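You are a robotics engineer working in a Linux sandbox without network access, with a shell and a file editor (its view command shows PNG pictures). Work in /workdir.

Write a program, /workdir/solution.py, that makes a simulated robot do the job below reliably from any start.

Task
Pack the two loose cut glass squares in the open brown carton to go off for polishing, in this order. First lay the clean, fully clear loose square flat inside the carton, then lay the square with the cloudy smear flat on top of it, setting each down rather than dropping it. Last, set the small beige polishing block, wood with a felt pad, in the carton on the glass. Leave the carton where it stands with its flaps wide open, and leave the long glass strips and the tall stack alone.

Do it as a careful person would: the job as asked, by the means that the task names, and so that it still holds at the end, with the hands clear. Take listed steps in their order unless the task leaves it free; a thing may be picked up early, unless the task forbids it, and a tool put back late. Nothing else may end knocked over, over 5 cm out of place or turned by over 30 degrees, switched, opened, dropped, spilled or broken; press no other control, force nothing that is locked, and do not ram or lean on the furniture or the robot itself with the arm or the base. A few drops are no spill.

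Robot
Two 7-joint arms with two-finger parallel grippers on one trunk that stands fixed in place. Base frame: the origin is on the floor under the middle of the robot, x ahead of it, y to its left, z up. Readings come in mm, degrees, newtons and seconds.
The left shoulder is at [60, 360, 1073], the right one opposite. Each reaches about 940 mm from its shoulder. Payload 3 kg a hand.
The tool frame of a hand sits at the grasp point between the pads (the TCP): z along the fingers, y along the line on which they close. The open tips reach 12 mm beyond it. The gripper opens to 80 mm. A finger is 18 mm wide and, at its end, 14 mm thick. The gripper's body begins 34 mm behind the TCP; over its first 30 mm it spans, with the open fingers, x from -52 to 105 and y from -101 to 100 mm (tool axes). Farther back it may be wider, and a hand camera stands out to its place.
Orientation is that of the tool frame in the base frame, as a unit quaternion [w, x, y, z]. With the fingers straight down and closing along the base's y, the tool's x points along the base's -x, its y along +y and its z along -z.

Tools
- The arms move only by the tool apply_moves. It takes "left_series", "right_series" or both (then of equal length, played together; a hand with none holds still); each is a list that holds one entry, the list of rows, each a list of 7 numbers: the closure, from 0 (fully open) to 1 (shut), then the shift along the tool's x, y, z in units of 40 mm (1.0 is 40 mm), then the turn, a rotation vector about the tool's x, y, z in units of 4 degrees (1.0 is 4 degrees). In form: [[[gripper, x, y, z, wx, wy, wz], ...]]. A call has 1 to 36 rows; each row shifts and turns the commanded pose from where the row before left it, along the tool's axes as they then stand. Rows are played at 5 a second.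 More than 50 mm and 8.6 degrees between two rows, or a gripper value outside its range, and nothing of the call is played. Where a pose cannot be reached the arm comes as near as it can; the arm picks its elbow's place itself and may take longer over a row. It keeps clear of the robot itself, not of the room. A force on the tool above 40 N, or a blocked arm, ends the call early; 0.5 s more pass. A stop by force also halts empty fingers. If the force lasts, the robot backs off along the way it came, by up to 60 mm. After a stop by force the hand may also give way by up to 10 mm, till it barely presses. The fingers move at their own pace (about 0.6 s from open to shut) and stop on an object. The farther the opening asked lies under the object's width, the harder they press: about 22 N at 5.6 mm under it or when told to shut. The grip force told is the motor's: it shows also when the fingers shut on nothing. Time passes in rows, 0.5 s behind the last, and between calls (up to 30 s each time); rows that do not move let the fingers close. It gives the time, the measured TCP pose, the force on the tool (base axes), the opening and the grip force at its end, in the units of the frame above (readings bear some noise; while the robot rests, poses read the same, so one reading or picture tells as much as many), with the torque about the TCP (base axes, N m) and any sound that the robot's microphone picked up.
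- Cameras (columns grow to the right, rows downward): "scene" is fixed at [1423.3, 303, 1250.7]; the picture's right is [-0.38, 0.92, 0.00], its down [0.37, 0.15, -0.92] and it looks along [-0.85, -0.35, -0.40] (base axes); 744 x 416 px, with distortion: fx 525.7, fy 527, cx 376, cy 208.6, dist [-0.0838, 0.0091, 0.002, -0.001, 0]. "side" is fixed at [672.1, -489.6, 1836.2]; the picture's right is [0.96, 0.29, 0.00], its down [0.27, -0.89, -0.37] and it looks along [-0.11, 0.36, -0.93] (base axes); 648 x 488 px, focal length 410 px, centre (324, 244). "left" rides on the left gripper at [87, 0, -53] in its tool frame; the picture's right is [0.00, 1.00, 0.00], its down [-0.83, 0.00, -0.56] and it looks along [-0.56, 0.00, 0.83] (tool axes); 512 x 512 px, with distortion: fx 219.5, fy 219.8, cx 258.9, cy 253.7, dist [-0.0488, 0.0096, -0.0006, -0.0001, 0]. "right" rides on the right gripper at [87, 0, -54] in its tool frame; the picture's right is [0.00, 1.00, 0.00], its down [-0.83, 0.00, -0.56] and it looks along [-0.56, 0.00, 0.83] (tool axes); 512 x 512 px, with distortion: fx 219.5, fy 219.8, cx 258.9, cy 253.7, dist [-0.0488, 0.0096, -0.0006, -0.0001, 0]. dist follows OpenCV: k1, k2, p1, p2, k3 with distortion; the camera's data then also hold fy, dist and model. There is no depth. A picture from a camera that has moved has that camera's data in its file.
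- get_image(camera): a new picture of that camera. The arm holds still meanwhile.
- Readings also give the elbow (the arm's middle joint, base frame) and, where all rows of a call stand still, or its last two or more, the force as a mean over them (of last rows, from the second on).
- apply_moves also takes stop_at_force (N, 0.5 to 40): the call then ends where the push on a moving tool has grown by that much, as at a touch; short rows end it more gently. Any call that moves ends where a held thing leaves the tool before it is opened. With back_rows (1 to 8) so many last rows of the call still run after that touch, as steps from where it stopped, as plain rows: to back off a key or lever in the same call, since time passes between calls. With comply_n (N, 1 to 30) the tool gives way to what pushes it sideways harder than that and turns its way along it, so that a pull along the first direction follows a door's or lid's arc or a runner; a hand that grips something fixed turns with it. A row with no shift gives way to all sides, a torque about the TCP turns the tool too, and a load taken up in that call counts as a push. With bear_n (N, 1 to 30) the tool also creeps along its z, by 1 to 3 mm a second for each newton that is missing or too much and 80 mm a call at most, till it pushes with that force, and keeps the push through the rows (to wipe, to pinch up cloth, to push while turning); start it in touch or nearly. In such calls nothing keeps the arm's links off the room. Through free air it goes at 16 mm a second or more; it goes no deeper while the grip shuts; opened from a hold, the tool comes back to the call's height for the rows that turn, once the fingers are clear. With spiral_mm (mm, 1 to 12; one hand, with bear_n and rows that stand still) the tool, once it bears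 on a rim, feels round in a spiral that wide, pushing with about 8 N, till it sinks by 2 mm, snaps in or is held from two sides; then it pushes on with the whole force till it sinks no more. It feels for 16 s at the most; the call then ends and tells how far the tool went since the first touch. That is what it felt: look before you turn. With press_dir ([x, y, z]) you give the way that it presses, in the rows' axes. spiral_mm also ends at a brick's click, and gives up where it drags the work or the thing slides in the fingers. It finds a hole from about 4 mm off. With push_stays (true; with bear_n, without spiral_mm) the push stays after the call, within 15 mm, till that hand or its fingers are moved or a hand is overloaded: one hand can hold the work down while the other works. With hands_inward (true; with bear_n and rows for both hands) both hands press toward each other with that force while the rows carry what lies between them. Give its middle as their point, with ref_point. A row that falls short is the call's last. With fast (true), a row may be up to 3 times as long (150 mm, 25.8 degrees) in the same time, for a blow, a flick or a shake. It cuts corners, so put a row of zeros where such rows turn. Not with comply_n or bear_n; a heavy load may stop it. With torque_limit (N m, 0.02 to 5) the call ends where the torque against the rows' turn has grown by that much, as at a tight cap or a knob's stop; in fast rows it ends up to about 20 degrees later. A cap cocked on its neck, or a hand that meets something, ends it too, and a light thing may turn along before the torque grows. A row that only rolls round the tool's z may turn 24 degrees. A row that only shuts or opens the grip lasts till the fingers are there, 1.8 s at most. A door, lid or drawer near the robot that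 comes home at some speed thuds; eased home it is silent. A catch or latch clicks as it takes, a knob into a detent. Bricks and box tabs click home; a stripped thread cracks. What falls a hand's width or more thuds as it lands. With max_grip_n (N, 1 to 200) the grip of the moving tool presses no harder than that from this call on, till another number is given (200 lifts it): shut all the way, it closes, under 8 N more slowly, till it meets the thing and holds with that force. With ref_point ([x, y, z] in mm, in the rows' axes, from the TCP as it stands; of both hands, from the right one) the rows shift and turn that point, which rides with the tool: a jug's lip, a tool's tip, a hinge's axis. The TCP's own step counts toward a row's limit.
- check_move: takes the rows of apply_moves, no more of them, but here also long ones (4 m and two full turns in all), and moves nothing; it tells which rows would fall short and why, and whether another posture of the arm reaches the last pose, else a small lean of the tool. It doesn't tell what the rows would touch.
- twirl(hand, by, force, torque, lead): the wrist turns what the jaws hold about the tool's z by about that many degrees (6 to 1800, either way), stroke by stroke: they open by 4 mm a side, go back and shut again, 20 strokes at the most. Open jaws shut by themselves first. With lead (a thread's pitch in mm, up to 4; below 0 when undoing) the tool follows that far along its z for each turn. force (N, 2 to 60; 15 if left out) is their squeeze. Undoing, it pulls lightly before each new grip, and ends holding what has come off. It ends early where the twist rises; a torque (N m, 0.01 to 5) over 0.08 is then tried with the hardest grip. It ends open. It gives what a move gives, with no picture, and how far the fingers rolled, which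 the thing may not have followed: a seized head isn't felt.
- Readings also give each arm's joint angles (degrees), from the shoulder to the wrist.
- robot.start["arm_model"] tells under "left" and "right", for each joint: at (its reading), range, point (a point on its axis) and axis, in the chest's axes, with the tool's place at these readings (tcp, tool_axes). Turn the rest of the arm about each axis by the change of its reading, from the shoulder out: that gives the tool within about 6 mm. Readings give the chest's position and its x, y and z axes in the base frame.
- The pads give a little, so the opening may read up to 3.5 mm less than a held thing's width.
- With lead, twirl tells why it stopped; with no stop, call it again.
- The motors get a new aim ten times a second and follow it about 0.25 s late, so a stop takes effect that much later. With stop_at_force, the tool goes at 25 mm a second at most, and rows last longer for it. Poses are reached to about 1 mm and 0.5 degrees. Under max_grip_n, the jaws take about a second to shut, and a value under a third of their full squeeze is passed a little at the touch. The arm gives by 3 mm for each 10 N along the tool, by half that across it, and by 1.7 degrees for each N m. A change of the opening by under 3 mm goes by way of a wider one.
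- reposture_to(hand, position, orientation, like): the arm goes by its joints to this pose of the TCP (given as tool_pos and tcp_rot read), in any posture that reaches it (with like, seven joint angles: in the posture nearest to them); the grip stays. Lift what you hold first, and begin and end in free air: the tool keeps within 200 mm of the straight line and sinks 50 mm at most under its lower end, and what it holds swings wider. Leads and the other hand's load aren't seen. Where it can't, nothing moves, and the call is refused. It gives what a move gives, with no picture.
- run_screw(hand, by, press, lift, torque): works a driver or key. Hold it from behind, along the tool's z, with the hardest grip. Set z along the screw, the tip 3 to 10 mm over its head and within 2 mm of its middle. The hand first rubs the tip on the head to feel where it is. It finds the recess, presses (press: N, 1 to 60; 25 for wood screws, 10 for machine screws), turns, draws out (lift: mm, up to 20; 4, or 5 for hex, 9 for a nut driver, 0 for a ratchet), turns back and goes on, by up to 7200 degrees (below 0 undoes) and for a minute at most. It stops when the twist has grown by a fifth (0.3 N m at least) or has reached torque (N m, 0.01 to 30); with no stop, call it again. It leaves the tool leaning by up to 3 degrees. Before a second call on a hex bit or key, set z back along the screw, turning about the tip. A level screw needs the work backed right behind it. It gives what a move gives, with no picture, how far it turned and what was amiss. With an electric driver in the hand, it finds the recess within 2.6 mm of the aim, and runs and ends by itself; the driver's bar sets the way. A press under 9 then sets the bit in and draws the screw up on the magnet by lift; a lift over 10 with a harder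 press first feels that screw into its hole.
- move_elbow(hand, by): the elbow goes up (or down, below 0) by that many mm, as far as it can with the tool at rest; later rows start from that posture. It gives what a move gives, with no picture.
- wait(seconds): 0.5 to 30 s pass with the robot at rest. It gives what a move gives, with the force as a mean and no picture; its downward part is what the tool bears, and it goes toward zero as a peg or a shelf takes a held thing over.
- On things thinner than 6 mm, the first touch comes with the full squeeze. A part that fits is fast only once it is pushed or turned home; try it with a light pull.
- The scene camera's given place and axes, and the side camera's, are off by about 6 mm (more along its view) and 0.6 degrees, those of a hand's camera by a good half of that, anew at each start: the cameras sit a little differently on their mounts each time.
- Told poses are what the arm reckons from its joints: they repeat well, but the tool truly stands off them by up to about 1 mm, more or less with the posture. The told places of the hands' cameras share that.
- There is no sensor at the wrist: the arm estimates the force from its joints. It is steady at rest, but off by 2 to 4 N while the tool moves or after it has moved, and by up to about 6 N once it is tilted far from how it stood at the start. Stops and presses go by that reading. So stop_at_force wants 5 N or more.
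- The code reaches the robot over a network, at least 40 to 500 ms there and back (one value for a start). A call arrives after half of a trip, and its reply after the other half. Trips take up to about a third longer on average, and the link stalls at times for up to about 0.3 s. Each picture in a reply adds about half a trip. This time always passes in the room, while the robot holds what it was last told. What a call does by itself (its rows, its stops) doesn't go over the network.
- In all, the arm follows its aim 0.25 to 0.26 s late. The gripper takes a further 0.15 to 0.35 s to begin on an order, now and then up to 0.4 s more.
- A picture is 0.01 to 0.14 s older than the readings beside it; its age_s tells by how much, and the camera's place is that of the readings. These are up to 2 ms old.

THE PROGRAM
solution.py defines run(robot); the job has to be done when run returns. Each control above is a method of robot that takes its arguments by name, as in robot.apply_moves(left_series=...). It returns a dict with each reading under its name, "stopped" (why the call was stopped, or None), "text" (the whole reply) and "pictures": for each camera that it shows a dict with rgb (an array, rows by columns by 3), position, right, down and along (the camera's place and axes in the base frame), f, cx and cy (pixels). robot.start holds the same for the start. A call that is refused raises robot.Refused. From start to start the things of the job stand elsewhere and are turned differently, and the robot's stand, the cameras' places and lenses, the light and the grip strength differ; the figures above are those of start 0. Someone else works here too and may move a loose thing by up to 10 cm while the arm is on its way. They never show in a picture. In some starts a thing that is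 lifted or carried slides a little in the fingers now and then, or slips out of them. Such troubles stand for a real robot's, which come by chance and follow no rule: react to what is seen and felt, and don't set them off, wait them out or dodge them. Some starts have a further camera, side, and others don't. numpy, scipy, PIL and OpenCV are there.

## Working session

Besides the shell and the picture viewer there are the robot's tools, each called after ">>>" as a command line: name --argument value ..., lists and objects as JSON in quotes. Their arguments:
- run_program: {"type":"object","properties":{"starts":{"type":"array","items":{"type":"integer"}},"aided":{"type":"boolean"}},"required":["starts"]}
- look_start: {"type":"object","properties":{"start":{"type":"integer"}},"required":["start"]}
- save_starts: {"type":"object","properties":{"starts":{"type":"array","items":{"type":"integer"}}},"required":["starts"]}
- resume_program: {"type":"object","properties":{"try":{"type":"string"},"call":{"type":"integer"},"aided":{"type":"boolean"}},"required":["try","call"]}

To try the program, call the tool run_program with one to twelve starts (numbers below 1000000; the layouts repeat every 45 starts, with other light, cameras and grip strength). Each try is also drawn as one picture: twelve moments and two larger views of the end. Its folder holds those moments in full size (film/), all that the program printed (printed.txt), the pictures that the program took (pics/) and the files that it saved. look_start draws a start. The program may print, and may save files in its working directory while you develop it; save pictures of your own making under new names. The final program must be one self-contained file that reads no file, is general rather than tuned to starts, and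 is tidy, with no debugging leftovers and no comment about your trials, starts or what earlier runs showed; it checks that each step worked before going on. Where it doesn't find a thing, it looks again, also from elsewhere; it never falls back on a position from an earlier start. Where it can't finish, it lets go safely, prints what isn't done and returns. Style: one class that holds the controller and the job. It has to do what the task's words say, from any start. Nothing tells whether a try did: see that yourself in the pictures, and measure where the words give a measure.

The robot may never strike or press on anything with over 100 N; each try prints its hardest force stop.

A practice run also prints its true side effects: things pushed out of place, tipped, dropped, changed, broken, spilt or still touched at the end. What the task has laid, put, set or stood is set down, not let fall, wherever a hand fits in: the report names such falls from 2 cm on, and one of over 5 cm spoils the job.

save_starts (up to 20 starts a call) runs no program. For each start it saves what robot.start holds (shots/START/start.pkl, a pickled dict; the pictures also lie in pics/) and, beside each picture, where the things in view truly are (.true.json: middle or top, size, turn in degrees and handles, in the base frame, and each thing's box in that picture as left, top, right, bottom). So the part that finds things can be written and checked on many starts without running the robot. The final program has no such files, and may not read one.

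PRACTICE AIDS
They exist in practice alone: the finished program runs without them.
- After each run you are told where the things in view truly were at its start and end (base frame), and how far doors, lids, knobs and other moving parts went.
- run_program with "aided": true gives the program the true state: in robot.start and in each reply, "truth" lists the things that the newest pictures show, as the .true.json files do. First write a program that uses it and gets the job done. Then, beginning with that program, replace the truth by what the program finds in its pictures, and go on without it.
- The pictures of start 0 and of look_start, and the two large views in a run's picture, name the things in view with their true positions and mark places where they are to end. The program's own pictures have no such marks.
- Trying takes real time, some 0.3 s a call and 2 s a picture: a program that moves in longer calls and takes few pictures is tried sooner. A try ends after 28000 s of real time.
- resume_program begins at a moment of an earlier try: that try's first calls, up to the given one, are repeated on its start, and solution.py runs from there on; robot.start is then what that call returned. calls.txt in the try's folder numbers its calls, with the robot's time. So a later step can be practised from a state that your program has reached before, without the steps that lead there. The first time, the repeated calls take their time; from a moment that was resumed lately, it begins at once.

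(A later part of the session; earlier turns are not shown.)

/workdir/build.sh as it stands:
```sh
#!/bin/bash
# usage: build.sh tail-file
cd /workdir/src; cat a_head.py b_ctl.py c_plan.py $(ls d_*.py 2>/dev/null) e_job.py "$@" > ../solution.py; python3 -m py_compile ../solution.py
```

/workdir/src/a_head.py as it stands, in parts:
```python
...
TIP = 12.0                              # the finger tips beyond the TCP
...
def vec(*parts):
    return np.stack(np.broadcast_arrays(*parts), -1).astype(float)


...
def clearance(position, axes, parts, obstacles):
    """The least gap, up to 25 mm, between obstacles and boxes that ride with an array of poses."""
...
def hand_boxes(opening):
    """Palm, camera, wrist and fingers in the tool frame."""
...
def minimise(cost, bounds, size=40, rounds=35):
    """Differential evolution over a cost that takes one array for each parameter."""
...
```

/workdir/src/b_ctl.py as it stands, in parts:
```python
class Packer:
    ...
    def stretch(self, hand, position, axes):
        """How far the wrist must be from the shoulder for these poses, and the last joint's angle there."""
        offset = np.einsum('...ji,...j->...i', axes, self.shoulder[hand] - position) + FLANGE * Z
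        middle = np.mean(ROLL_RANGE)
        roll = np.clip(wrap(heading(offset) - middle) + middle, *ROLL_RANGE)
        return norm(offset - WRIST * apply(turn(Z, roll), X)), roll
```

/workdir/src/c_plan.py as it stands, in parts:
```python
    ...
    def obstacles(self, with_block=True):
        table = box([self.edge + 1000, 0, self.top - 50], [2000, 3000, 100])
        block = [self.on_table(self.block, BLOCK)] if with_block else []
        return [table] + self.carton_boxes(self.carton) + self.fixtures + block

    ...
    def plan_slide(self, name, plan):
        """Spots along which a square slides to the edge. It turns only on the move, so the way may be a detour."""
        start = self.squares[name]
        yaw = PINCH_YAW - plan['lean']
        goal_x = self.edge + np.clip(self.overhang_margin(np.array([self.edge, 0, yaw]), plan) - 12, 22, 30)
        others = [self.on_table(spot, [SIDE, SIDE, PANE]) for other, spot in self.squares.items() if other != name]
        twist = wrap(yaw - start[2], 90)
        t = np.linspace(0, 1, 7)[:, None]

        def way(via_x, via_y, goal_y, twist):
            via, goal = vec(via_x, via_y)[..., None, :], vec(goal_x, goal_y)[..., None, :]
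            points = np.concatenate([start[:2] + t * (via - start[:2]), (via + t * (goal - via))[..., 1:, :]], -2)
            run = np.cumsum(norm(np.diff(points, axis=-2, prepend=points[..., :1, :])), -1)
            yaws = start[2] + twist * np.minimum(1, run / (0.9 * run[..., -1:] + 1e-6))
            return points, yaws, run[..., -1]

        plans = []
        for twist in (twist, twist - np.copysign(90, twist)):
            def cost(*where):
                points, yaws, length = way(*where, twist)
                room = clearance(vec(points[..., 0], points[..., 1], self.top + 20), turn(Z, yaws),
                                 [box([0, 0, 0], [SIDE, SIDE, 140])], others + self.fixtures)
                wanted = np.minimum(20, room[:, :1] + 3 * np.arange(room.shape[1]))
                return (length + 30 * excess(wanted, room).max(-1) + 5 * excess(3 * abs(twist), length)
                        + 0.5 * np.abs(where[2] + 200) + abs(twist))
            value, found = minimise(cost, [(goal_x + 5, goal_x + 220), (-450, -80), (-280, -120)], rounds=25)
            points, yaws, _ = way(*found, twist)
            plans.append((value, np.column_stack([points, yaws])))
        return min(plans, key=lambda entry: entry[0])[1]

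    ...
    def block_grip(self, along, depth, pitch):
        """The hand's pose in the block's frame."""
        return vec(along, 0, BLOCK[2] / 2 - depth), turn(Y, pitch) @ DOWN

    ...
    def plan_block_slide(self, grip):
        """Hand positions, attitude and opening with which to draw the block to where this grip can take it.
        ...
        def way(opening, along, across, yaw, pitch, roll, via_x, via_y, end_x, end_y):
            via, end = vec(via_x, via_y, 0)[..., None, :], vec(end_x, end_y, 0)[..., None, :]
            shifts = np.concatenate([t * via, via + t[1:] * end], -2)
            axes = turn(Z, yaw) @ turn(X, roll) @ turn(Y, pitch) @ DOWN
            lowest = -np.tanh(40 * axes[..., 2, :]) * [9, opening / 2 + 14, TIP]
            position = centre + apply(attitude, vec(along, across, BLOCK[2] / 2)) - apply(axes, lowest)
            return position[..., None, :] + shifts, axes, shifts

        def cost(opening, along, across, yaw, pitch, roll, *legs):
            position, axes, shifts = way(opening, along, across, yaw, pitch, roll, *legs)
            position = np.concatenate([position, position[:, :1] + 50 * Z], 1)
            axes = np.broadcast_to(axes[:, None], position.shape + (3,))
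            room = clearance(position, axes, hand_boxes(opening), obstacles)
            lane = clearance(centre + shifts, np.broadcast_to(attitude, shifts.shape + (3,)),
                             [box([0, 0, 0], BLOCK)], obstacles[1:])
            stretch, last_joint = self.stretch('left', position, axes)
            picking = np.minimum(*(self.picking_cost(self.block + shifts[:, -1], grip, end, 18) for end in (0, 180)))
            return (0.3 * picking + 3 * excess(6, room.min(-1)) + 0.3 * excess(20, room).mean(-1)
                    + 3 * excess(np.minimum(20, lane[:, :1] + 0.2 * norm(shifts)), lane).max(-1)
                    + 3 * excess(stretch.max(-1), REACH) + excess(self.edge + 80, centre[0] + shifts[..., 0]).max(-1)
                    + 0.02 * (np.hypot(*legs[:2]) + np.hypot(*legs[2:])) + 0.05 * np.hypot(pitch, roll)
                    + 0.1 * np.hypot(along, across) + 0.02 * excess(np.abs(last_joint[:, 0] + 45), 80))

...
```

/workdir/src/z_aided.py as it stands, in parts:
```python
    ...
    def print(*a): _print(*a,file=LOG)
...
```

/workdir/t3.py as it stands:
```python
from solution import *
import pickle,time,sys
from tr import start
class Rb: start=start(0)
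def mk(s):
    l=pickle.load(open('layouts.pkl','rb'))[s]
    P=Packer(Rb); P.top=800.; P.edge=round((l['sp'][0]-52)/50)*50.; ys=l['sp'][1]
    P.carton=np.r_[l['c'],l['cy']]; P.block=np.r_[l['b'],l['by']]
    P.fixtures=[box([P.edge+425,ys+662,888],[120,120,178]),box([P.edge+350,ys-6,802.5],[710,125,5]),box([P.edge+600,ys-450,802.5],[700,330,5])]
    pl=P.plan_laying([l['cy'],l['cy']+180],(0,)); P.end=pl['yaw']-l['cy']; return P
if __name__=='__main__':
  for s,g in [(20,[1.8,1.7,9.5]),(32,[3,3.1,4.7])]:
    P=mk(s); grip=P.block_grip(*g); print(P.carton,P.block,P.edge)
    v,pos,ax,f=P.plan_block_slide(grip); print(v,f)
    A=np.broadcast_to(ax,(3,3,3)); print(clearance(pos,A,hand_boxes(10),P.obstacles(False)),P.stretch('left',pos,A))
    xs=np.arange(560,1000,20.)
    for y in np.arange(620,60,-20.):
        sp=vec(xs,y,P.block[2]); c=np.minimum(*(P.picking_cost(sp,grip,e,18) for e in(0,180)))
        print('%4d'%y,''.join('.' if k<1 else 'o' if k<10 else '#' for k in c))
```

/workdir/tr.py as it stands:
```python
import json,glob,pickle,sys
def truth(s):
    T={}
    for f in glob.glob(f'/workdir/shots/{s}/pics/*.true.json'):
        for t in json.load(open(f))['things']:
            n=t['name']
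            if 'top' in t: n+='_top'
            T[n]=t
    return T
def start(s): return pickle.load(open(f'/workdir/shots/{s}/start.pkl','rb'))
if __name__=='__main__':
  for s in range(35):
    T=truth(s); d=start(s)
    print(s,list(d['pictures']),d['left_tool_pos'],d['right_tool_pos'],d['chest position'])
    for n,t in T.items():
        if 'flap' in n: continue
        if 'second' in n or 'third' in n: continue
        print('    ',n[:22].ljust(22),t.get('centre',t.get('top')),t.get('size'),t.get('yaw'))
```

```bash
cd /workdir && python3 - <<'E'
p='src/c_plan.py'; s=open(p).read()
i=s.index("        plans = []\n        for opening, rolls")
s=s[:i]+'''        touches, plans = [], []
        for opening, rolls, across in ((10, (0, 0), (0, 0)), (80, (4, 35), (-14, 14)), (80, (-35, -4), (-14, 14))):
            for yaw in (0, 90, 180, 270):
                bounds = np.array([(opening,) * 2, (-33, 33), across, (yaw - 50, yaw + 50), (-45, 50), rolls])
                touches.append((*minimise(cost, [*bounds] + [(0, 0)] * 4, 30, 30), bounds))
        for _, found, bounds in sorted(touches, key=lambda entry: entry[0])[:4]:
            near = np.clip(found[:6, None] + [-8, 8], bounds[:, :1], bounds[:, 1:])
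            plans.append(minimise(cost, [*near] + [(-200, 60), (-180, 180)] * 2, 50, 60))
        value, found = min(plans, key=lambda entry: entry[0])
        position, axes, _ = way(*found)
        return value, position[::6], axes, found[0], found

'''
s=s.replace("* [9, opening / 2 + 14, TIP]","* vec(9, opening / 2 + 14, TIP)")
s=s.replace("room = clearance(position, axes, hand_boxes(opening), obstacles)\n            lane","room = clearance(position, axes, hand_boxes(opening[0]), obstacles)\n            lane")
s=s.replace("+ 0.1 * np.hypot(along, across) +","+ 0.1 * np.hypot(along, across) + opening / 20 +")
open(p,'w').write(s)
E
./build.sh z_aided.py; cat > t4.py <<'E'
from t3 import *
for s,g in [(20,[1.8,1.7,9.5]),(32,[3,3.1,4.7]),(3,[-15,1.2,13]),(31,[6,3,4.7]),(14,[31,4,45])]:
    P=mk(s); grip=P.block_grip(*g); t=time.time()
    v,pos,ax,op,f=P.plan_block_slide(grip); print(v,op,f,time.time()-t)
    A=np.broadcast_to(ax,(3,3,3)); print(clearance(pos,A,hand_boxes(op),P.obstacles(False)),P.stretch('left',pos,A))
E
python3 t4.py
```

```text
10.693160530375398 80.0 [  80.    -4.8    1.5   31.1  -31.8    4.   -21.3   69.1 -137.1  -14.2] 10.88967752456665
[12.7 22.9 25. ] (array([713.9, 701.1, 564.9]), array([32.8, 27.2, 26.9]))
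28.738795375263134 80.0 [  80.     1.1    6.3   -9.3   -7.7  -16.3  -11.9 -169.3  -34.6  -53.5] 12.287424802780151
[ 0.9  1.5 25. ] (array([713.9, 713.2, 690.6]), array([-11.8,  -0.1,   4.1]))
6.1234436887878 10.0 [ 10.   -7.8   0.   90.4  36.5   0.  -61.4  50.3  -2.8   2.7] 12.051954507827759
[19.1 25.  25. ] (array([713.6, 661.9, 659.7]), array([81.7, 77.9, 77.7]))
2.1065421901132284 10.0 [ 10.   -0.    0.   57.1  -6.7   0.  -23.6 -27.6 -13.7 -13.7] 9.878626108169556
[20. 25. 25.] (array([713.9, 684.4, 668.1]), array([42.8, 44.4, 45.2]))
2.783080871893995 10.0 [ 10.   -0.    0.  -19.6 -19.6   0.  -52.   15.6  -0.4   0. ] 11.15433955192566
[10.6 25.  25. ] (array([690.7, 642. , 641.6]), array([-29.9, -31.9, -31.9]))
```

>>> run_program --starts '[45,46,47,49,50,51,71,77]' --aided true

```text
start 45: the program ran to its end; ended at 113 s after 63 calls; force stops 4, the hardest at 40 N; side effects: none; picture: runs/013_start45/film.png
truly, at the start (base frame, mm): single glass square middle [614.0, -262.0, 802.0], turned -36.0 degrees; small carton top [863.0, 113.0, 804.0], turned 36.0 degrees; smeared glass square middle [564.0, -499.0, 802.0], turned -70.0 degrees; felt polishing block middle [734.0, 287.0, 815.0], turned 80.0 degrees; carton back flap middle [806.0, 191.0, 886.0], turned to 150.0 degrees (shut 0.0, open 150.0); first square of the single glass strip middle [552.0, -47.0, 802.0], turned -91.0 degrees; second square of the single glass strip middle [661.0, -49.0, 802.0], turned -91.0 degrees; small carton middle [863.0, 113.0, 835.0], turned 36.0 degrees; third square of the single glass strip middle [770.0, -51.0, 802.0], turned -91.0 degrees; first square of the left glass strip middle [806.0, -388.0, 802.0], turned -90.0 degrees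; carton front flap middle [920.0, 35.0, 886.0], turned to 150.0 degrees (shut 0.0, open 150.0)
truly, at the end (base frame, mm): single glass square middle [878.0, 122.0, 806.0], turned 36.0 degrees; small carton top [865.0, 114.0, 804.0], turned 36.0 degrees; smeared glass square middle [526.0, -286.0, 802.0], turned -99.0 degrees; felt polishing block middle [734.0, 287.0, 815.0], turned 80.0 degrees; carton back flap middle [808.0, 192.0, 886.0], turned to 150.0 degrees (shut 0.0, open 150.0); first square of the single glass strip middle [552.0, -47.0, 802.0], turned -91.0 degrees; second square of the single glass strip middle [661.0, -49.0, 802.0], turned -91.0 degrees; small carton middle [865.0, 114.0, 835.0], turned 36.0 degrees; carton front flap middle [921.0, 36.0, 886.0], turned to 150.0 degrees (shut 0.0, open 150.0); first square of the left glass strip middle [806.0, -388.0, 802.0], turned -90.0 degrees; third square of the single glass strip middle [770.0, -51.0, 802.0], turned -91.0 degrees; fourth square of the single glass strip middle [879.0, -52.0, 802.0], turned -91.0 degrees; first square of the middle glass strip middle [806.0, -498.0, 802.0], turned -90.0 degrees; second square of the left glass strip middle [915.0, -388.0, 802.0], turned -90.0 degrees; fifth square of the single glass strip middle [988.0, -54.0, 802.0], turned -91.0 degrees; first square of the right glass strip middle [807.0, -608.0, 802.0], turned -90.0 degrees
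truly, parts that move: carton back flap turns from 0 (shut) to 150 (open) degrees: 150 at the start, 150 to 150 on the way, 150 at the end; carton front flap turns from 0 (shut) to 150 (open) degrees: 150 at the start, 150 to 150 on the way, 150 at the end

start 46: the program ran to its end; ended at 179 s after 69 calls; force stops 0; side effects: none; picture: runs/013_start46/film.png
truly, at the start (base frame, mm): single glass square middle [794.0, -119.0, 802.0], turned -32.0 degrees; small carton top [869.0, 339.0, 804.0], turned 158.0 degrees; smeared glass square middle [675.0, -331.0, 802.0], turned -8.0 degrees; felt polishing block middle [662.0, 340.0, 815.0], turned -79.0 degrees; first square of the single glass strip middle [602.0, 53.0, 802.0], turned -91.0 degrees; carton back flap middle [834.0, 249.0, 886.0], turned to 150.0 degrees (shut 0.0, open 150.0); second square of the single glass strip middle [711.0, 51.0, 802.0], turned -91.0 degrees; small carton middle [869.0, 339.0, 835.0], turned 158.0 degrees; third square of the single glass strip middle [820.0, 49.0, 802.0], turned -91.0 degrees
truly, at the end (base frame, mm): single glass square middle [887.0, 331.0, 806.0], turned -22.0 degrees; small carton top [873.0, 337.0, 804.0], turned 158.0 degrees; smeared glass square middle [888.0, 332.0, 811.0], turned -22.0 degrees; felt polishing block middle [869.0, 334.0, 829.0], turned -124.0 degrees; carton back flap middle [837.0, 248.0, 886.0], turned to 150.0 degrees (shut 0.0, open 150.0); carton front flap middle [909.0, 427.0, 886.0], turned to 150.0 degrees (shut 0.0, open 150.0); small carton middle [873.0, 337.0, 835.0], turned 158.0 degrees; first square of the right glass strip middle [857.0, -508.0, 802.0], turned -90.0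 degrees; first square of the middle glass strip middle [856.0, -398.0, 802.0], turned -90.0 degrees; first square of the left glass strip middle [856.0, -288.0, 802.0], turned -90.0 degrees; first square of the short glass strip middle [874.0, -651.0, 802.0], turned -91.0 degrees; second square of the single glass strip middle [711.0, 51.0, 802.0], turned -91.0 degrees; third square of the single glass strip middle [820.0, 49.0, 802.0], turned -91.0 degrees; second square of the right glass strip middle [966.0, -507.0, 802.0], turned -90.0 degrees; second square of the middle glass strip middle [965.0, -397.0, 802.0], turned -90.0 degrees; first square of the single glass strip middle [602.0, 53.0, 802.0], turned -91.0 degrees
truly, parts that move: carton back flap turns from 0 (shut) to 150 (open) degrees: 150 at the start, 150 to 150 on the way, 150 at the end; carton front flap turns from 0 (shut) to 150 (open) degrees: 150 at the start, 150 to 150 on the way, 150 at the end

start 47: the program ran to its end; ended at 105 s after 47 calls; force stops 0; side effects: none; picture: runs/013_start47/film.png
truly, at the start (base frame, mm): single glass square middle [790.0, -115.0, 802.0], turned -122.0 degrees; small carton top [657.0, 230.0, 804.0], turned 133.0 degrees; smeared glass square middle [670.0, -339.0, 802.0], turned -14.0 degrees; felt polishing block middle [859.0, 367.0, 815.0], turned -79.0 degrees; carton front flap middle [728.0, 295.0, 886.0], turned to 150.0 degrees (shut 0.0, open 150.0); carton back flap middle [586.0, 165.0, 886.0], turned to 150.0 degrees (shut 0.0, open 150.0); small carton middle [657.0, 230.0, 835.0], turned 133.0 degrees; first square of the single glass strip middle [553.0, 53.0, 802.0], turned -91.0 degrees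; second square of the single glass strip middle [661.0, 51.0, 802.0], turned -91.0 degrees; first square of the left glass strip middle [806.0, -288.0, 802.0], turned -90.0 degrees; third square of the single glass strip middle [770.0, 49.0, 802.0], turned -91.0 degrees
truly, at the end (base frame, mm): single glass square middle [670.0, 217.0, 806.0], turned -137.0 degrees; small carton top [659.0, 227.0, 804.0], turned 133.0 degrees; smeared glass square middle [663.0, 210.0, 812.0], turned -137.0 degrees; felt polishing block middle [859.0, 367.0, 815.0], turned -79.0 degrees; carton back flap middle [588.0, 162.0, 886.0], turned to 150.0 degrees (shut 0.0, open 150.0); carton front flap middle [729.0, 292.0, 886.0], turned to 150.0 degrees (shut 0.0, open 150.0); small carton middle [659.0, 227.0, 835.0], turned 133.0 degrees; second square of the single glass strip middle [661.0, 51.0, 802.0], turned -91.0 degrees; first square of the single glass strip middle [553.0, 53.0, 802.0], turned -91.0 degrees; third square of the single glass strip middle [770.0, 49.0, 802.0], turned -91.0 degrees; first square of the right glass strip middle [807.0, -508.0, 802.0], turned -90.0 degrees; first square of the middle glass strip middle [806.0, -398.0, 802.0], turned -90.0 degrees; fourth square of the single glass strip middle [879.0, 48.0, 802.0], turned -91.0 degrees; first square of the left glass strip middle [806.0, -288.0, 802.0], turned -90.0 degrees; first square of the short glass strip middle [824.0, -651.0, 802.0], turned -91.0 degrees; second square of the right glass strip middle [916.0, -507.0, 802.0], turned -90.0 degrees
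truly, parts that move: carton front flap turns from 0 (shut) to 150 (open) degrees: 150 at the start, 150 to 150 on the way, 150 at the end; carton back flap turns from 0 (shut) to 150 (open) degrees: 150 at the start, 150 to 150 on the way, 150 at the end

start 49: the program ran to its end; ended at 180 s after 69 calls; force stops 0; side effects: none; picture: runs/013_start49/film.png
truly, at the start (base frame, mm): single glass square middle [621.0, -205.0, 802.0], turned 169.0 degrees; small carton top [846.0, 314.0, 804.0], turned 151.0 degrees; smeared glass square middle [583.0, -488.0, 802.0], turned 139.0 degrees; felt polishing block middle [647.0, 493.0, 815.0], turned 85.0 degrees; first square of the single glass strip middle [552.0, 3.0, 802.0], turned -91.0 degrees; second square of the single glass strip middle [661.0, 1.0, 802.0], turned -91.0 degrees; carton back flap middle [799.0, 230.0, 886.0], turned to 150.0 degrees (shut 0.0, open 150.0); third square of the single glass strip middle [770.0, -1.0, 802.0], turned -91.0 degrees; first square of the left glass strip middle [806.0, -338.0, 802.0], turned -90.0 degrees
truly, at the end (base frame, mm): single glass square middle [862.0, 307.0, 806.0], turned 151.0 degrees; small carton top [848.0, 312.0, 804.0], turned 151.0 degrees; smeared glass square middle [861.0, 306.0, 811.0], turned 151.0 degrees; felt polishing block middle [848.0, 304.0, 829.0], turned -121.0 degrees; carton back flap middle [802.0, 228.0, 886.0], turned to 150.0 degrees (shut 0.0, open 150.0); carton front flap middle [895.0, 397.0, 886.0], turned to 150.0 degrees (shut 0.0, open 150.0); small carton middle [848.0, 312.0, 835.0], turned 151.0 degrees; first square of the middle glass strip middle [806.0, -448.0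, 802.0], turned -90.0 degrees; first square of the right glass strip middle [807.0, -558.0, 802.0], turned -90.0 degrees; first square of the left glass strip middle [806.0, -338.0, 802.0], turned -90.0 degrees; first square of the short glass strip middle [824.0, -701.0, 802.0], turned -91.0 degrees; second square of the middle glass strip middle [915.0, -447.0, 802.0], turned -90.0 degrees; third square of the single glass strip middle [770.0, -1.0, 802.0], turned -91.0 degrees; second square of the right glass strip middle [916.0, -557.0, 802.0], turned -90.0 degrees; second square of the single glass strip middle [661.0, 1.0, 802.0], turned -91.0 degrees; top square of the stack middle [925.0, 665.0, 973.0], turned -89.0 degrees
truly, parts that move: carton back flap turns from 0 (shut) to 150 (open) degrees: 150 at the start, 150 to 150 on the way, 150 at the end; carton front flap turns from 0 (shut) to 150 (open) degrees: 150 at the start, 150 to 150 on the way, 150 at the end

start 50: the program ran to its end; ended at 159 s after 68 calls; force stops 0; side effects: none; picture: runs/013_start50/film.png
truly, at the start (base frame, mm): single glass square middle [687.0, -226.0, 802.0], turned 111.0 degrees; small carton top [571.0, 246.0, 804.0], turned 52.0 degrees; smeared glass square middle [549.0, -465.0, 802.0], turned -85.0 degrees; felt polishing block middle [768.0, 417.0, 815.0], turned 28.0 degrees; carton back flap middle [495.0, 305.0, 886.0], turned to 150.0 degrees (shut 0.0, open 150.0); carton front flap middle [647.0, 187.0, 886.0], turned to 150.0 degrees (shut 0.0, open 150.0); small carton middle [571.0, 246.0, 835.0], turned 52.0 degrees; first square of the single glass strip middle [502.0, -47.0, 802.0], turned -91.0 degrees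; second square of the single glass strip middle [611.0, -49.0, 802.0], turned -91.0 degrees; first square of the left glass strip middle [756.0, -388.0, 802.0], turned -90.0 degrees; third square of the single glass strip middle [720.0, -51.0, 802.0], turned -91.0 degrees
truly, at the end (base frame, mm): single glass square middle [582.0, 261.0, 806.0], turned 142.0 degrees; small carton top [572.0, 248.0, 804.0], turned 52.0 degrees; smeared glass square middle [582.0, 261.0, 811.0], turned -38.0 degrees; felt polishing block middle [582.0, 244.0, 829.0], turned -38.0 degrees; carton front flap middle [648.0, 189.0, 886.0], turned to 150.0 degrees (shut 0.0, open 150.0); carton back flap middle [496.0, 308.0, 886.0], turned to 150.0 degrees (shut 0.0, open 150.0); small carton middle [572.0, 248.0, 835.0], turned 52.0 degrees; first square of the middle glass strip middle [756.0, -498.0, 802.0], turned -90.0 degrees; first square of the left glass strip middle [756.0, -388.0, 802.0], turned -90.0 degrees; first square of the right glass strip middle [757.0, -608.0, 802.0], turned -90.0 degrees; second square of the single glass strip middle [611.0, -49.0, 802.0], turned -91.0 degrees; second square of the middle glass strip middle [865.0, -497.0, 802.0], turned -90.0 degrees; first square of the single glass strip middle [502.0, -47.0, 802.0], turned -91.0 degrees; second square of the left glass strip middle [865.0, -388.0, 802.0], turned -90.0 degrees; third square of the single glass strip middle [720.0, -51.0, 802.0], turned -91.0 degrees; second square of the right glass strip middle [866.0, -607.0, 802.0], turned -90.0 degrees
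truly, parts that move: carton back flap turns from 0 (shut) to 150 (open) degrees: 150 at the start, 150 to 150 on the way, 150 at the end; carton front flap turns from 0 (shut) to 150 (open) degrees: 150 at the start, 150 to 150 on the way, 150 at the end

start 51: the program ran to its end; ended at 150 s after 67 calls; force stops 0; side effects: none; picture: runs/013_start51/film.png
truly, at the start (base frame, mm): single glass square middle [541.0, -138.0, 802.0], turned 137.0 degrees; small carton top [668.0, 164.0, 804.0], turned -26.0 degrees; smeared glass square middle [555.0, -359.0, 802.0], turned 0.0 degrees; felt polishing block middle [628.0, 379.0, 815.0], turned 35.0 degrees; carton back flap middle [711.0, 250.0, 886.0], turned to 150.0 degrees (shut 0.0, open 150.0); carton front flap middle [625.0, 77.0, 886.0], turned to 150.0 degrees (shut 0.0, open 150.0); small carton middle [668.0, 164.0, 835.0], turned -26.0 degrees; first square of the left glass strip middle [756.0, -338.0, 802.0], turned -90.0 degrees; second square of the single glass strip middle [611.0, 1.0, 802.0], turned -91.0 degrees; first square of the middle glass strip middle [756.0, -448.0, 802.0], turned -90.0 degrees; third square of the single glass strip middle [720.0, -1.0, 802.0], turned -91.0 degrees; second square of the left glass strip middle [865.0, -338.0, 802.0], turned -90.0 degrees; first square of the single glass strip middle [502.0, 3.0, 802.0], turned -91.0 degrees
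truly, at the end (base frame, mm): single glass square middle [684.0, 156.0, 806.0], turned 154.0 degrees; small carton top [670.0, 162.0, 804.0], turned -26.0 degrees; smeared glass square middle [683.0, 154.0, 811.0], turned -26.0 degrees; felt polishing block middle [619.0, 299.0, 815.0], turned 38.0 degrees; carton front flap middle [628.0, 76.0, 886.0], turned to 150.0 degrees (shut 0.0, open 150.0); carton back flap middle [712.0, 249.0, 886.0], turned to 150.0 degrees (shut 0.0, open 150.0); small carton middle [670.0, 162.0, 835.0], turned -26.0 degrees; second square of the single glass strip middle [611.0, 1.0, 802.0], turned -91.0 degrees; third square of the single glass strip middle [720.0, -1.0, 802.0], turned -91.0 degrees; first square of the middle glass strip middle [756.0, -448.0, 802.0], turned -90.0 degrees; first square of the right glass strip middle [757.0, -558.0, 802.0], turned -90.0 degrees; first square of the single glass strip middle [502.0, 3.0, 802.0], turned -91.0 degrees; fourth square of the single glass strip middle [829.0, -2.0, 802.0], turned -91.0 degrees; first square of the left glass strip middle [756.0, -338.0, 802.0], turned -90.0 degrees; first square of the short glass strip middle [774.0, -701.0, 802.0], turned -91.0 degrees; second square of the middle glass strip middle [865.0, -447.0, 802.0], turned -90.0 degrees
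truly, parts that move: carton back flap turns from 0 (shut) to 150 (open) degrees: 150 at the start, 150 to 150 on the way, 150 at the end; carton front flap turns from 0 (shut) to 150 (open) degrees: 150 at the start, 150 to 150 on the way, 150 at the end

start 71: the program ran to its end; ended at 209 s after 77 calls; force stops 0; side effects: none; picture: runs/013_start71/film.png
truly, at the start (base frame, mm): single glass square middle [787.0, -167.0, 802.0], turned 117.0 degrees; small carton top [946.0, 251.0, 804.0], turned -109.0 degrees; smeared glass square middle [587.0, -360.0, 802.0], turned 92.0 degrees; felt polishing block middle [788.0, 291.0, 815.0], turned 128.0 degrees; first square of the left glass strip middle [806.0, -338.0, 802.0], turned -90.0 degrees; carton front flap middle [855.0, 283.0, 886.0], turned to 150.0 degrees (shut 0.0, open 150.0); first square of the single glass strip middle [552.0, 3.0, 802.0], turned -91.0 degrees; second square of the single glass strip middle [661.0, 1.0, 802.0], turned -91.0 degrees; first square of the middle glass strip middle [806.0, -448.0, 802.0], turned -90.0 degrees; third square of the single glass strip middle [770.0, -1.0, 802.0], turned -91.0 degrees; second square of the left glass strip middle [915.0, -338.0, 802.0], turned -90.0 degrees; first square of the right glass strip middle [807.0, -558.0, 802.0], turned -90.0 degrees
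truly, at the end (base frame, mm): single glass square middle [955.0, 295.0, 806.0], turned 176.0 degrees; small carton top [956.0, 279.0, 804.0], turned -94.0 degrees; smeared glass square middle [950.0, 296.0, 811.0], turned 176.0 degrees; felt polishing block middle [947.0, 270.0, 829.0], turned 176.0 degrees; carton front flap middle [860.0, 285.0, 886.0], turned to 150.0 degrees (shut 0.0, open 150.0); small carton middle [956.0, 279.0, 835.0], turned -94.0 degrees; first square of the middle glass strip middle [806.0, -448.0, 802.0], turned -90.0 degrees; first square of the right glass strip middle [807.0, -558.0, 802.0], turned -90.0 degrees; first square of the left glass strip middle [806.0, -338.0, 802.0], turned -90.0 degrees; carton back flap middle [1052.0, 272.0, 886.0], turned to 150.0 degrees (shut 0.0, open 150.0); third square of the single glass strip middle [770.0, -1.0, 802.0], turned -91.0 degrees; first square of the short glass strip middle [824.0, -701.0, 802.0], turned -91.0 degrees; second square of the middle glass strip middle [915.0, -447.0, 802.0], turned -90.0 degrees; second square of the single glass strip middle [661.0, 1.0, 802.0], turned -91.0 degrees; second square of the right glass strip middle [916.0, -557.0, 802.0], turned -90.0 degrees; fourth square of the single glass strip middle [879.0, -2.0, 802.0], turned -91.0 degrees
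truly, parts that move: carton front flap turns from 0 (shut) to 150 (open) degrees: 150 at the start, 150 to 150 on the way, 150 at the end; carton back flap turns from 0 (shut) to 150 (open) degrees: 150 at the start, 150 to 150 on the way, 150 at the end

start 77: the program ran to its end; ended at 150 s after 60 calls; force stops 0; side effects: none; picture: runs/013_start77/film.png
truly, at the start (base frame, mm): single glass square middle [669.0, -166.0, 802.0], turned 136.0 degrees; small carton top [724.0, 372.0, 804.0], turned 86.0 degrees; smeared glass square middle [582.0, -383.0, 802.0], turned 76.0 degrees; felt polishing block middle [875.0, 388.0, 815.0], turned -127.0 degrees; first square of the single glass strip middle [502.0, 3.0, 802.0], turned -91.0 degrees; second square of the single glass strip middle [611.0, 1.0, 802.0], turned -91.0 degrees; carton back flap middle [628.0, 378.0, 886.0], turned to 150.0 degrees (shut 0.0, open 150.0); third square of the single glass strip middle [720.0, -1.0, 802.0], turned -91.0 degrees; first square of the left glass strip middle [756.0, -338.0, 802.0], turned -90.0 degrees; fourth square of the single glass strip middle [829.0, -2.0, 802.0], turned -91.0 degrees; first square of the middle glass strip middle [756.0, -448.0, 802.0], turned -90.0 degrees; small carton middle [724.0, 372.0, 835.0], turned 86.0 degrees; second square of the left glass strip middle [865.0, -338.0, 802.0], turned -90.0 degrees
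truly, at the end (base frame, mm): single glass square middle [724.0, 388.0, 806.0], turned -94.0 degrees; small carton top [724.0, 372.0, 804.0], turned 86.0 degrees; smeared glass square middle [726.0, 387.0, 811.0], turned 176.0 degrees; felt polishing block middle [844.0, 324.0, 815.0], turned -128.0 degrees; carton front flap middle [820.0, 366.0, 886.0], turned to 150.0 degrees (shut 0.0, open 150.0); small carton middle [724.0, 372.0, 835.0], turned 86.0 degrees; carton back flap middle [628.0, 379.0, 886.0], turned to 150.0 degrees (shut 0.0, open 150.0); first square of the middle glass strip middle [756.0, -448.0, 802.0], turned -90.0 degrees; first square of the right glass strip middle [757.0, -558.0, 802.0], turned -90.0 degrees; stacked glass square middle [872.0, 665.0, 909.0], turned -90.0 degrees; stacked glass square middle [872.0, 665.0, 923.0], turned -89.0 degrees; stacked glass square middle [871.0, 665.0, 894.0], turned -89.0 degrees; stacked glass square middle [875.0, 664.0, 884.0], turned -87.0 degrees; stacked glass square middle [877.0, 664.0, 879.0], turned -87.0 degrees; stacked glass square middle [870.0, 665.0, 899.0], turned -89.0 degrees; stacked glass square middle [872.0, 666.0, 919.0], turned -88.0 degrees
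truly, parts that move: carton back flap turns from 0 (shut) to 150 (open) degrees: 150 at the start, 150 to 150 on the way, 150 at the end; carton front flap turns from 0 (shut) to 150 (open) degrees: 150 at the start, 150 to 150 on the way, 150 at the end
```

```bash
cd /workdir && cut -c1-150 runs/013_start45/log.txt | tail -22; echo ==47;  cut -c1-150 runs/013_start47/log.txt | tail -22; echo ==51; cut -c1-170 runs/013_start51/log.txt | tail -9; echo ==77; cut -c1-170 runs/013_start77/log.txt | tail -8; echo ==71; cut -c1-150 runs/013_start71/log.txt | head -34
```

```text
square clear [ 533. -214.  -16.] expected [ 525.1 -210.7  -10.9]
square clear [ 529. -207.  -13.] expected [ 525.1 -201.   -10.9]
lifted  t 41 inhand [-1.8  0.3 50.6] yaw -13.0 tilt 0 [820.0, 825.0] carton [0. 0. 0.] op 4.8 F [ 0.5  1.  -2.3] q [  61.   49.    4.  106. -126.   78
carry   t 44 inhand [-1.8 -0.  51.5] yaw -10.0 tilt 46 [836.0, 918.0] carton [0. 0. 0.] op 4.8 F [ 0.3 -0.4 -1.7] q [ 34.  23.   4. 118. -95.  21.  25
carry   t 47 inhand [-1.7 -0.4 51.4] yaw 33.0 tilt 45 [893.0, 974.0] carton [0. 0. 0.] op 4.8 F [-1.1  0.6 -3. ] q [ 24.  44.   2.  76. -56.  49.   2.
carry   t 48 inhand [-2.7 -0.1 50.8] yaw 36.0 tilt 46 [894.0, 976.0] carton [0. 0. 0.] op 4.8 F [ 1.  -0.7 -2.8] q [ 24.  49.   2.  67. -53.  53.   0.
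inside  t 51 inhand [-1.4 -0.3 50.8] yaw 36.0 tilt 58 [810.0, 905.0] carton [0. 0. 0.] op 4.8 F [ 0.8 -1.1 -1.8] q [ 18.  62.   7.  52. -42.  55. -12.
stood   t 53 inhand [-1.5 -0.2 51.2] yaw 36.0 tilt 58 [805.0, 900.0] carton [0. 0. 0.] op 4.8 F [ 1.1 -1.1 -1.7] q [ 17.  64.   7.  49. -42.  55. -13.
opened  t 54 inhand [ -2.6 -10.1  49.6] yaw 36.0 tilt 47 [804.0, 887.0] carton [0. 0. 0.] op 44.9 F [ 1.3 -1.6 -0.7] q [ 17.  65.   7.  48. -42.  56. 
low     t 58 inhand [-2.  12.9 52.4] yaw 36.0 tilt 25 [804.0, 855.0] carton [2. 0. 0.] op 45.1 F [ 0.1  0.2 -1.2] q [ 16.  64.  10.  52. -38.  56. -14
off     t 60 inhand [-2.6 -1.4 80.1] yaw 36.0 tilt 0 [804.0, 809.0] carton [2. 1. 0.] op 44.7 F [ 0.8  1.  -1.2] q [ 16.  62.  10.  54. -38.  56. -14.
out     t 63 inhand [ -2.1 -31.5 223.2] yaw 36.0 tilt 0 [804.0, 809.0] carton [2. 1. 0.] op 44.7 F [ 0.2 -0.9 -0.7] q [ 18.  49.  12.  58. -35.  66. -
{'yaw': 36.0, 'roll': 0.0, 'lean': -0.0, 'offset': 0.6, 'steep': 58.0, 'slope': 63.5, 'last': 24.8, 'opening': 47.4, 'short': 0.0, 'bite': 3.0}
square smeared [ 564. -499.  -70.] expected [ 564. -499.  -70.]
   STOP apply_moves stopped in row 5 (right hand): the force on the tool passed its limit at 40 N (the readings are from after the stop); the commande
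square smeared [ 561. -483.  -74.] expected [ 525.2 -280.  -100. ]
   STOP apply_moves stopped in row 5 (right hand): the force on the tool passed its limit at 40 N (the readings are from after the stop); the commande
square smeared [ 560. -474.  -78.] expected [ 525.2 -280.  -100. ]
   STOP apply_moves stopped in row 4 (right hand): the force on the tool passed its limit at 40 N (the readings are from after the stop); the commande
   STOP apply_moves stopped in row 5 (right hand): the force on the tool passed its limit at 40 N (the readings are from after the stop); the commande
square smeared [ 558. -456.  -82.] expected [ 525.2 -280.  -100. ]
not done: the smeared square could not be slid to the edge
==47
{'yaw': 313.0, 'roll': 0.0, 'lean': 1.3, 'offset': -0.2, 'steep': 68.7, 'slope': 64.0, 'last': 26.1, 'opening': 43.8, 'short': 0.0, 'bite': 3.0}
square clear [ 790. -115. -122.] expected [ 790. -115. -122.]
square clear [ 528. -198. -102.] expected [ 525.1 -200.  -101.3]
lifted  t 38 inhand [-0.8 -0.4 52.4] yaw -102.0 tilt 0 [820.0, 825.0] carton [0. 0. 0.] op 4.7 F [ 2.4  2.8 -1.2] q [  60.   49.    5.  107. -126.   7
carry   t 41 inhand [-0.4 -0.7 55.4] yaw -107.0 tilt 57 [845.0, 941.0] carton [0. 0. 0.] op 4.6 F [ 2.4 -0.6 -0.5] q [ 20.  18.  12. 124. -66.  13. -1
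carry   t 44 inhand [-0.7 -0.1 55.6] yaw -136.0 tilt 57 [898.0, 994.0] carton [0. 0. 0.] op 4.5 F [ 1.9  1.8 -1.2] q [ -66.   26.   75.  133.  -14.   
inside  t 47 inhand [-0.7 -0.3 55. ] yaw -137.0 tilt 69 [805.0, 910.0] carton [0. 0. 0.] op 4.5 F [ 1.7  1.4 -0.6] q [ -35.   30.   46.  122.  -25.   
stood   t 50 inhand [-0.1 -0.4 55.6] yaw -137.0 tilt 69 [804.0, 909.0] carton [ 1. -1.  0.] op 4.5 F [0.9 2.3 0.2] q [ -34.   31.   46.  121.  -25.   
opened  t 51 inhand [ 0.3 -8.9 50. ] yaw -137.0 tilt 58 [804.0, 899.0] carton [ 1. -1.  0.] op 43.6 F [ 1.7  0.6 -0.4] q [ -32.   32.   44.  120.  -26
low     t 56 inhand [ 0.1 15.1 52.5] yaw -137.0 tilt 25 [804.0, 854.0] carton [ 1. -2.  0.] op 43.6 F [0.2 3.1 0.7] q [ -39.   33.   44.  130.  -28.  
off     t 58 inhand [-0.6 -0.5 80.2] yaw -137.0 tilt 0 [804.0, 809.0] carton [ 1. -2.  0.] op 43.5 F [2.3 1.4 0.9] q [ -41.   32.   46.  130.  -27.   
out     t 61 inhand [ -1.6 -30.3 224.2] yaw -137.0 tilt 0 [804.0, 809.0] carton [ 1. -2.  0.] op 43.5 F [1.7 1.9 0.2] q [ -84.   23.   91.  135.  -15.
{'yaw': 313.0, 'roll': 0.0, 'lean': 0.4, 'offset': -1.0, 'steep': 68.1, 'slope': 64.0, 'last': 24.6, 'opening': 45.6, 'short': 0.0, 'bite': 3.0}
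square smeared [ 670. -339.  -14.] expected [ 670. -339.  -14.]
square smeared [ 528. -257.  -10.] expected [ 525.4 -255.5  -10.4]
lifted  t 98 inhand [ 0.4  0.4 51.4] yaw -11.0 tilt 0 [819.0, 824.0] carton [0. 0. 0.] op 4.7 F [ 1.7  3.2 -0.7] q [  59.   56.   11.   94. -124.   79
carry   t 101 inhand [ 0.9 -0.6 58.2] yaw -11.0 tilt 53 [821.0, 912.0] carton [0. 0. 0.] op 4.5 F [ 1.4  0.3 -1.9] q [ 24.  25.  19. 116. -81.  25.  1
carry   t 104 inhand [ 1.3 -2.5 65.4] yaw -44.0 tilt 59 [901.0, 997.0] carton [0. 0. 0.] op 4.3 F [ 2.1  1.4 -1.2] q [ -68.   27.   78.  134.  -25.   
   STOP apply_moves stopped in row 1 (left hand): the held thing left the tool; the commanded pose is now the measured one
carry   t 104 inhand [ 10.7 -85.7 169.4] yaw -137.0 tilt 175 [809.0, 823.0] carton [ 1. -1.  0.] op 0.0 F [1.  1.6 0.3] q [ -68.   28.   78.  134.  -2
not done: the square slipped out of the fingers
==51
out     t 105 inhand [ -2.9 -28.3 221. ] yaw -26.0 tilt 0 [809.0, 814.0] carton [1. 0. 0.] op 43.7 F [-1.1 -1.2  0. ] q [  -9.    2.   27.  134.    8.   20. -106.] st 431
block [628. 379.  35.] 1.888291398352019 2.951250346131473 [ 27.6   4.8   5.4   5.2   9.9 270.9  -1.3   0.    0.2  -0.4]
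gripped t 132 inhand [ 80.2 -60.8  17.2] yaw 38.0 tilt 0 [800.0, 830.0] carton [0. 0. 0.] op 0.0 F [-1.6 -0.3  0.7] q [-14.  31.  10. 114.  -4.  40.  33.] st 522 
lifted  t 134 inhand [ 69.5 -60.9 116.6] yaw 38.0 tilt 0 [800.0, 830.0] carton [0. 0. 0.] op 0.0 F [-1.2 -0.5 -0.3] q [-14.  20.  11. 114.  -2.  51.  32.] st 524 
over    t 139 inhand [ 111.5 -110.8  133.9] yaw 38.0 tilt 0 [800.0, 830.0] carton [0. 0. 0.] op 0.0 F [-0.4 -0.2  1.5] q [ -8.  28.  32. 104. -23.  54. -80.] st 562 
low     t 142 inhand [ 117.1 -109.9   40.6] yaw 38.0 tilt 0 [800.0, 830.0] carton [0. 0. 0.] op 0.0 F [-1.4  0.   0.2] q [ -5.  37.  27. 105. -30.  45. -76.] st 556 
down    t 144 inhand [ 117.6 -109.8   33.2] yaw 38.0 tilt 0 [800.0, 830.0] carton [0. 0. 0.] op 0.0 F [-1.  -0.3  0.9] q [ -4.  38.  27. 105. -30.  44. -76.] st 556 
open    t 146 inhand [ 117.8 -109.7   32. ] yaw 38.0 tilt 0 [800.0, 830.0] carton [0. 0. 0.] op 64.2 F [-2.4 -0.2  0.7] q [ -5.  38.  27. 105. -30.  44. -76.] st 555 
out     t 148 inhand [ 111.9 -111.2  113.5] yaw 38.0 tilt 0 [800.0, 830.0] carton [0. 0. 0.] op 64.2 F [-1.7  0.8 -0.4] q [ -7.  30.  31. 104. -24.  51. -80.] st 558 
==77
stood   t 103 inhand [ 0.5 -0.1 51.3] yaw 176.0 tilt 67 [809.0, 913.0] carton [0. 0. 0.] op 4.7 F [-0.2 -2.7 -1. ] q [  4.  31.  -3. 100. -28.  51.  16.] st 574 
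opened  t 104 inhand [ -0.1 -10.4  49.5] yaw 176.0 tilt 56 [809.0, 902.0] carton [0. 0. 0.] op 46.1 F [-0.1 -1.9 -0.7] q [  3.  32.  -3. 100. -27.  50.  15.] st 574 
low     t 110 inhand [-0.5 12.9 49.4] yaw 176.0 tilt 25 [809.0, 859.0] carton [0. 0. 0.] op 46.1 F [ 0.  -1.   0.5] q [  8.  35.  -4. 100. -32.  50.  23.] st 575 
off     t 112 inhand [-1.  -2.3 77.3] yaw 176.0 tilt 0 [809.0, 814.0] carton [0. 0. 0.] op 46.0 F [ 0.4 -0.8 -0.8] q [  9.  34.  -4. 100. -31.  51.  22.] st 575 
out     t 115 inhand [ -0.8 -32.3 220.2] yaw 176.0 tilt 0 [809.0, 814.0] carton [0. 0. 0.] op 46.0 F [-0.6 -1.1 -2.5] q [ 11.  24.  -2.  94. -28.  67.  18.] st 595 
block [ 875.  388. -127.] 1.8699454972465417 101.95274697468248 [-31.8   7.9  18.5 -18.   -1.3 241.5  13.5  -1.7  -1.3  -1.4]
slide 28.473571448716736 [  80.     0.9    6.3   -9.5   -8.   -17.   -12.4 -179.2  -28.9  -32.1] expect [ 833.6  176.7 -127. ]
not done: the finger tips found nothing to press on
==71
{'yaw': 71.0, 'roll': 180.0, 'lean': -16.1, 'offset': 27.5, 'steep': 60.8, 'slope': 64.0, 'last': 28.9, 'opening': 45.6, 'short': 0.2, 'bite': 3.0}
square clear [ 787. -167.  117.] expected [ 787. -167.  117.]
square clear [ 531. -199.   97.] expected [ 528.8 -200.    96.1]
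lifted  t 40 inhand [11.8  0.8 57.5] yaw 97.0 tilt 0 [819.0, 824.0] carton [0. 0. 0.] op 4.6 F [-2.2 -1.1 -3.9] q [  62.   48.    4.  108. -123.   79.
carry   t 43 inhand [11.8  0.4 58. ] yaw 122.0 tilt 49 [837.0, 923.0] carton [0. 0. 0.] op 4.6 F [-1.3 -0.7 -2.9] q [  33.   22.    7.  118.  -80.   3
carry   t 47 inhand [11.7  0.4 57.4] yaw 148.0 tilt 49 [926.0, 1012.0] carton [0. 0. 0.] op 4.6 F [-0.6 -0.8 -2.8] q [  18.   33.    4.   88.  -56.   
carry   t 50 inhand [11.6  0.9 57.5] yaw 161.0 tilt 48 [904.0, 990.0] carton [0. 0. 0.] op 4.6 F [-1.  -1.  -5.3] q [  14.   60.    2.   46.  -48.   5
inside  t 54 inhand [ 9.7  0.7 58.8] yaw 162.0 tilt 61 [807.0, 906.0] carton [0. 0. 0.] op 4.6 F [-2.8 -0.8 -1.3] q [   7.   69.    7.   41.  -40.   5
stood   t 56 inhand [ 9.3  0.2 59.3] yaw 162.0 tilt 60 [804.0, 902.0] carton [2. 1. 0.] op 4.6 F [-0.5 -0.3 -1.7] q [   6.   70.    7.   41.  -40.   5
opened  t 58 inhand [11.8  9.  56.1] yaw 161.0 tilt 49 [804.0, 890.0] carton [2. 2. 0.] op 45.1 F [-0.8  0.  -2.1] q [   7.   72.    8.   35.  -39.   
low     t 62 inhand [ 13.5 -10.6  59.8] yaw 161.0 tilt 28 [804.0, 859.0] carton [2. 2. 0.] op 45.1 F [-0.7 -1.1 -1.5] q [   7.   69.    8.   44.  -39.
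off     t 64 inhand [ 7.5  6.2 88.7] yaw 161.0 tilt 0 [804.0, 809.0] carton [2. 2. 0.] op 45.1 F [-1.3 -0.7 -2.5] q [   7.   67.    8.   47.  -39.   5
out     t 67 inhand [ -8.8  37.3 228.6] yaw 161.0 tilt 0 [804.0, 809.0] carton [2. 2. 0.] op 45.1 F [-0.8 -0.4 -1.7] q [   7.   48.   11.   60.  -38. 
{'yaw': 71.0, 'roll': 180.0, 'lean': -16.2, 'offset': 27.2, 'steep': 57.4, 'slope': 63.9, 'last': 25.3, 'opening': 48.4, 'short': 0.2, 'bite': 3.0}
square smeared [ 587. -360.   92.] expected [ 587. -360.   92.]
square smeared [ 531. -281.   96.] expected [ 528.8 -280.    96.2]
lifted  t 101 inhand [11.1  0.6 56.2] yaw 96.0 tilt 0 [820.0, 825.0] carton [0. 0. 0.] op 4.6 F [-0.4 -0.3 -4.7] q [  58.   57.   12.   92. -126.   79
carry   t 104 inhand [10.9  1.  56.6] yaw 115.0 tilt 43 [833.0, 911.0] carton [0. 0. 0.] op 4.6 F [-1.5  0.2 -2.9] q [  29.   25.   20.  118.  -93.   
carry   t 107 inhand [ 7.   0.5 60.7] yaw 144.0 tilt 45 [889.0, 975.0] carton [0. 0. 0.] op 4.6 F [-1.5  0.  -4.7] q [  15.   30.   13.   99.  -73.   
carry   t 110 inhand [ 1.7  0.8 64.1] yaw 167.0 tilt 45 [886.0, 978.0] carton [0. 0. 0.] op 4.6 F [-1.4 -1.3 -4.8] q [  11.   61.    9.   47.  -59.   
   SHORT left [924.5 265.9 905.8] [923.8 262.2 914.2] [5.8, 69.6, 13.8, 39.3, -50.9, 56.9, -172.6]
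inside  t 113 inhand [  2.2 -25.3  58.2] yaw 167.0 tilt 25 [849.0, 915.0] carton [16. 14. 10.] op 9.9 F [ 0.  -4.  11.6] q [   6.   70.   14.   39.  -
stood   t 115 inhand [  1.5 -24.8  59.2] yaw 168.0 tilt 27 [848.0, 917.0] carton [20. 18. 13.] op 9.5 F [-1.3  0.3  2.8] q [   6.   70.   13.   39.  -
opened  t 116 inhand [-14.4  -2.3  99.8] yaw 176.0 tilt 0 [809.0, 814.0] carton [18. 51. 15.] op 48.4 F [-0.5  0.8 -2.8] q [   5.   72.   14.   37.  -
low     t 120 inhand [ -0.3 -36.4  78.4] yaw 174.0 tilt 11 [815.0, 841.0] carton [18. 41. 13.] op 47.5 F [3.2 3.5 8.2] q [   3.   71.   17.   42.  -47
off     t 123 inhand [ -5.5 -19.5  90.4] yaw 176.0 tilt 0 [809.0, 814.0] carton [ 8. 27. 15.] op 48.4 F [ 0.6  2.  -1.7] q [   3.   68.   17.   46.  -
out     t 126 inhand [-24.2  11.4 232.1] yaw 176.0 tilt 0 [809.0, 814.0] carton [ 8. 26. 15.] op 48.4 F [-2.3  1.7 -2.8] q [   2.   50.   19.   59.  -
block [788. 291. 128.] 16.90676978377747 56.30928092061044 [-32.    1.9 -28.2   4.1   9.7 270.    9.2   0.   -5.8   1. ]
slide 2.382618864037063 [ 10.    0.    0.   -4.1 -26.3   0.  -23.5   5.4  -0.4   0.3] expect [764.  296.6 128. ]
block [766. 296. 128.] 16.90676978377747 16.476071589661966 [-32.    1.  -27.   -8.5   9.5 270.1   8.2   0.1  -7.    0.3]
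gripped t 189 inhand [-23.4  -0.5  27.2] yaw 128.0 tilt 0 [800.0, 830.0] carton [0. 0. 0.] op 54.6 F [ 0.   0.8 -0.1] q [-16.  40.  19. 106.  28.  22.
lifted  t 191 inhand [-23.5  -0.1  27.4] yaw 128.0 tilt 0 [900.0, 930.0] carton [0. 0. 0.] op 54.6 F [-1.2 -2.  -1.7] q [-16.  28.  18. 108.  26.  31.
over    t 195 inhand [-21.5  -0.8  28.2] yaw 176.0 tilt 12 [911.0, 959.0] carton [0. 0. 0.] op 54.6 F [-1.3  0.2 -1.7] q [ 5. 59.  2. 50. -3. 53.  3.]
low     t 199 inhand [-20.3  -0.   30.9] yaw 176.0 tilt 14 [814.0, 865.0] carton [0. 0. 0.] op 54.6 F [-3.  -0.2  1.6] q [ 5. 71.  2. 42. -2. 49.  3.]
```

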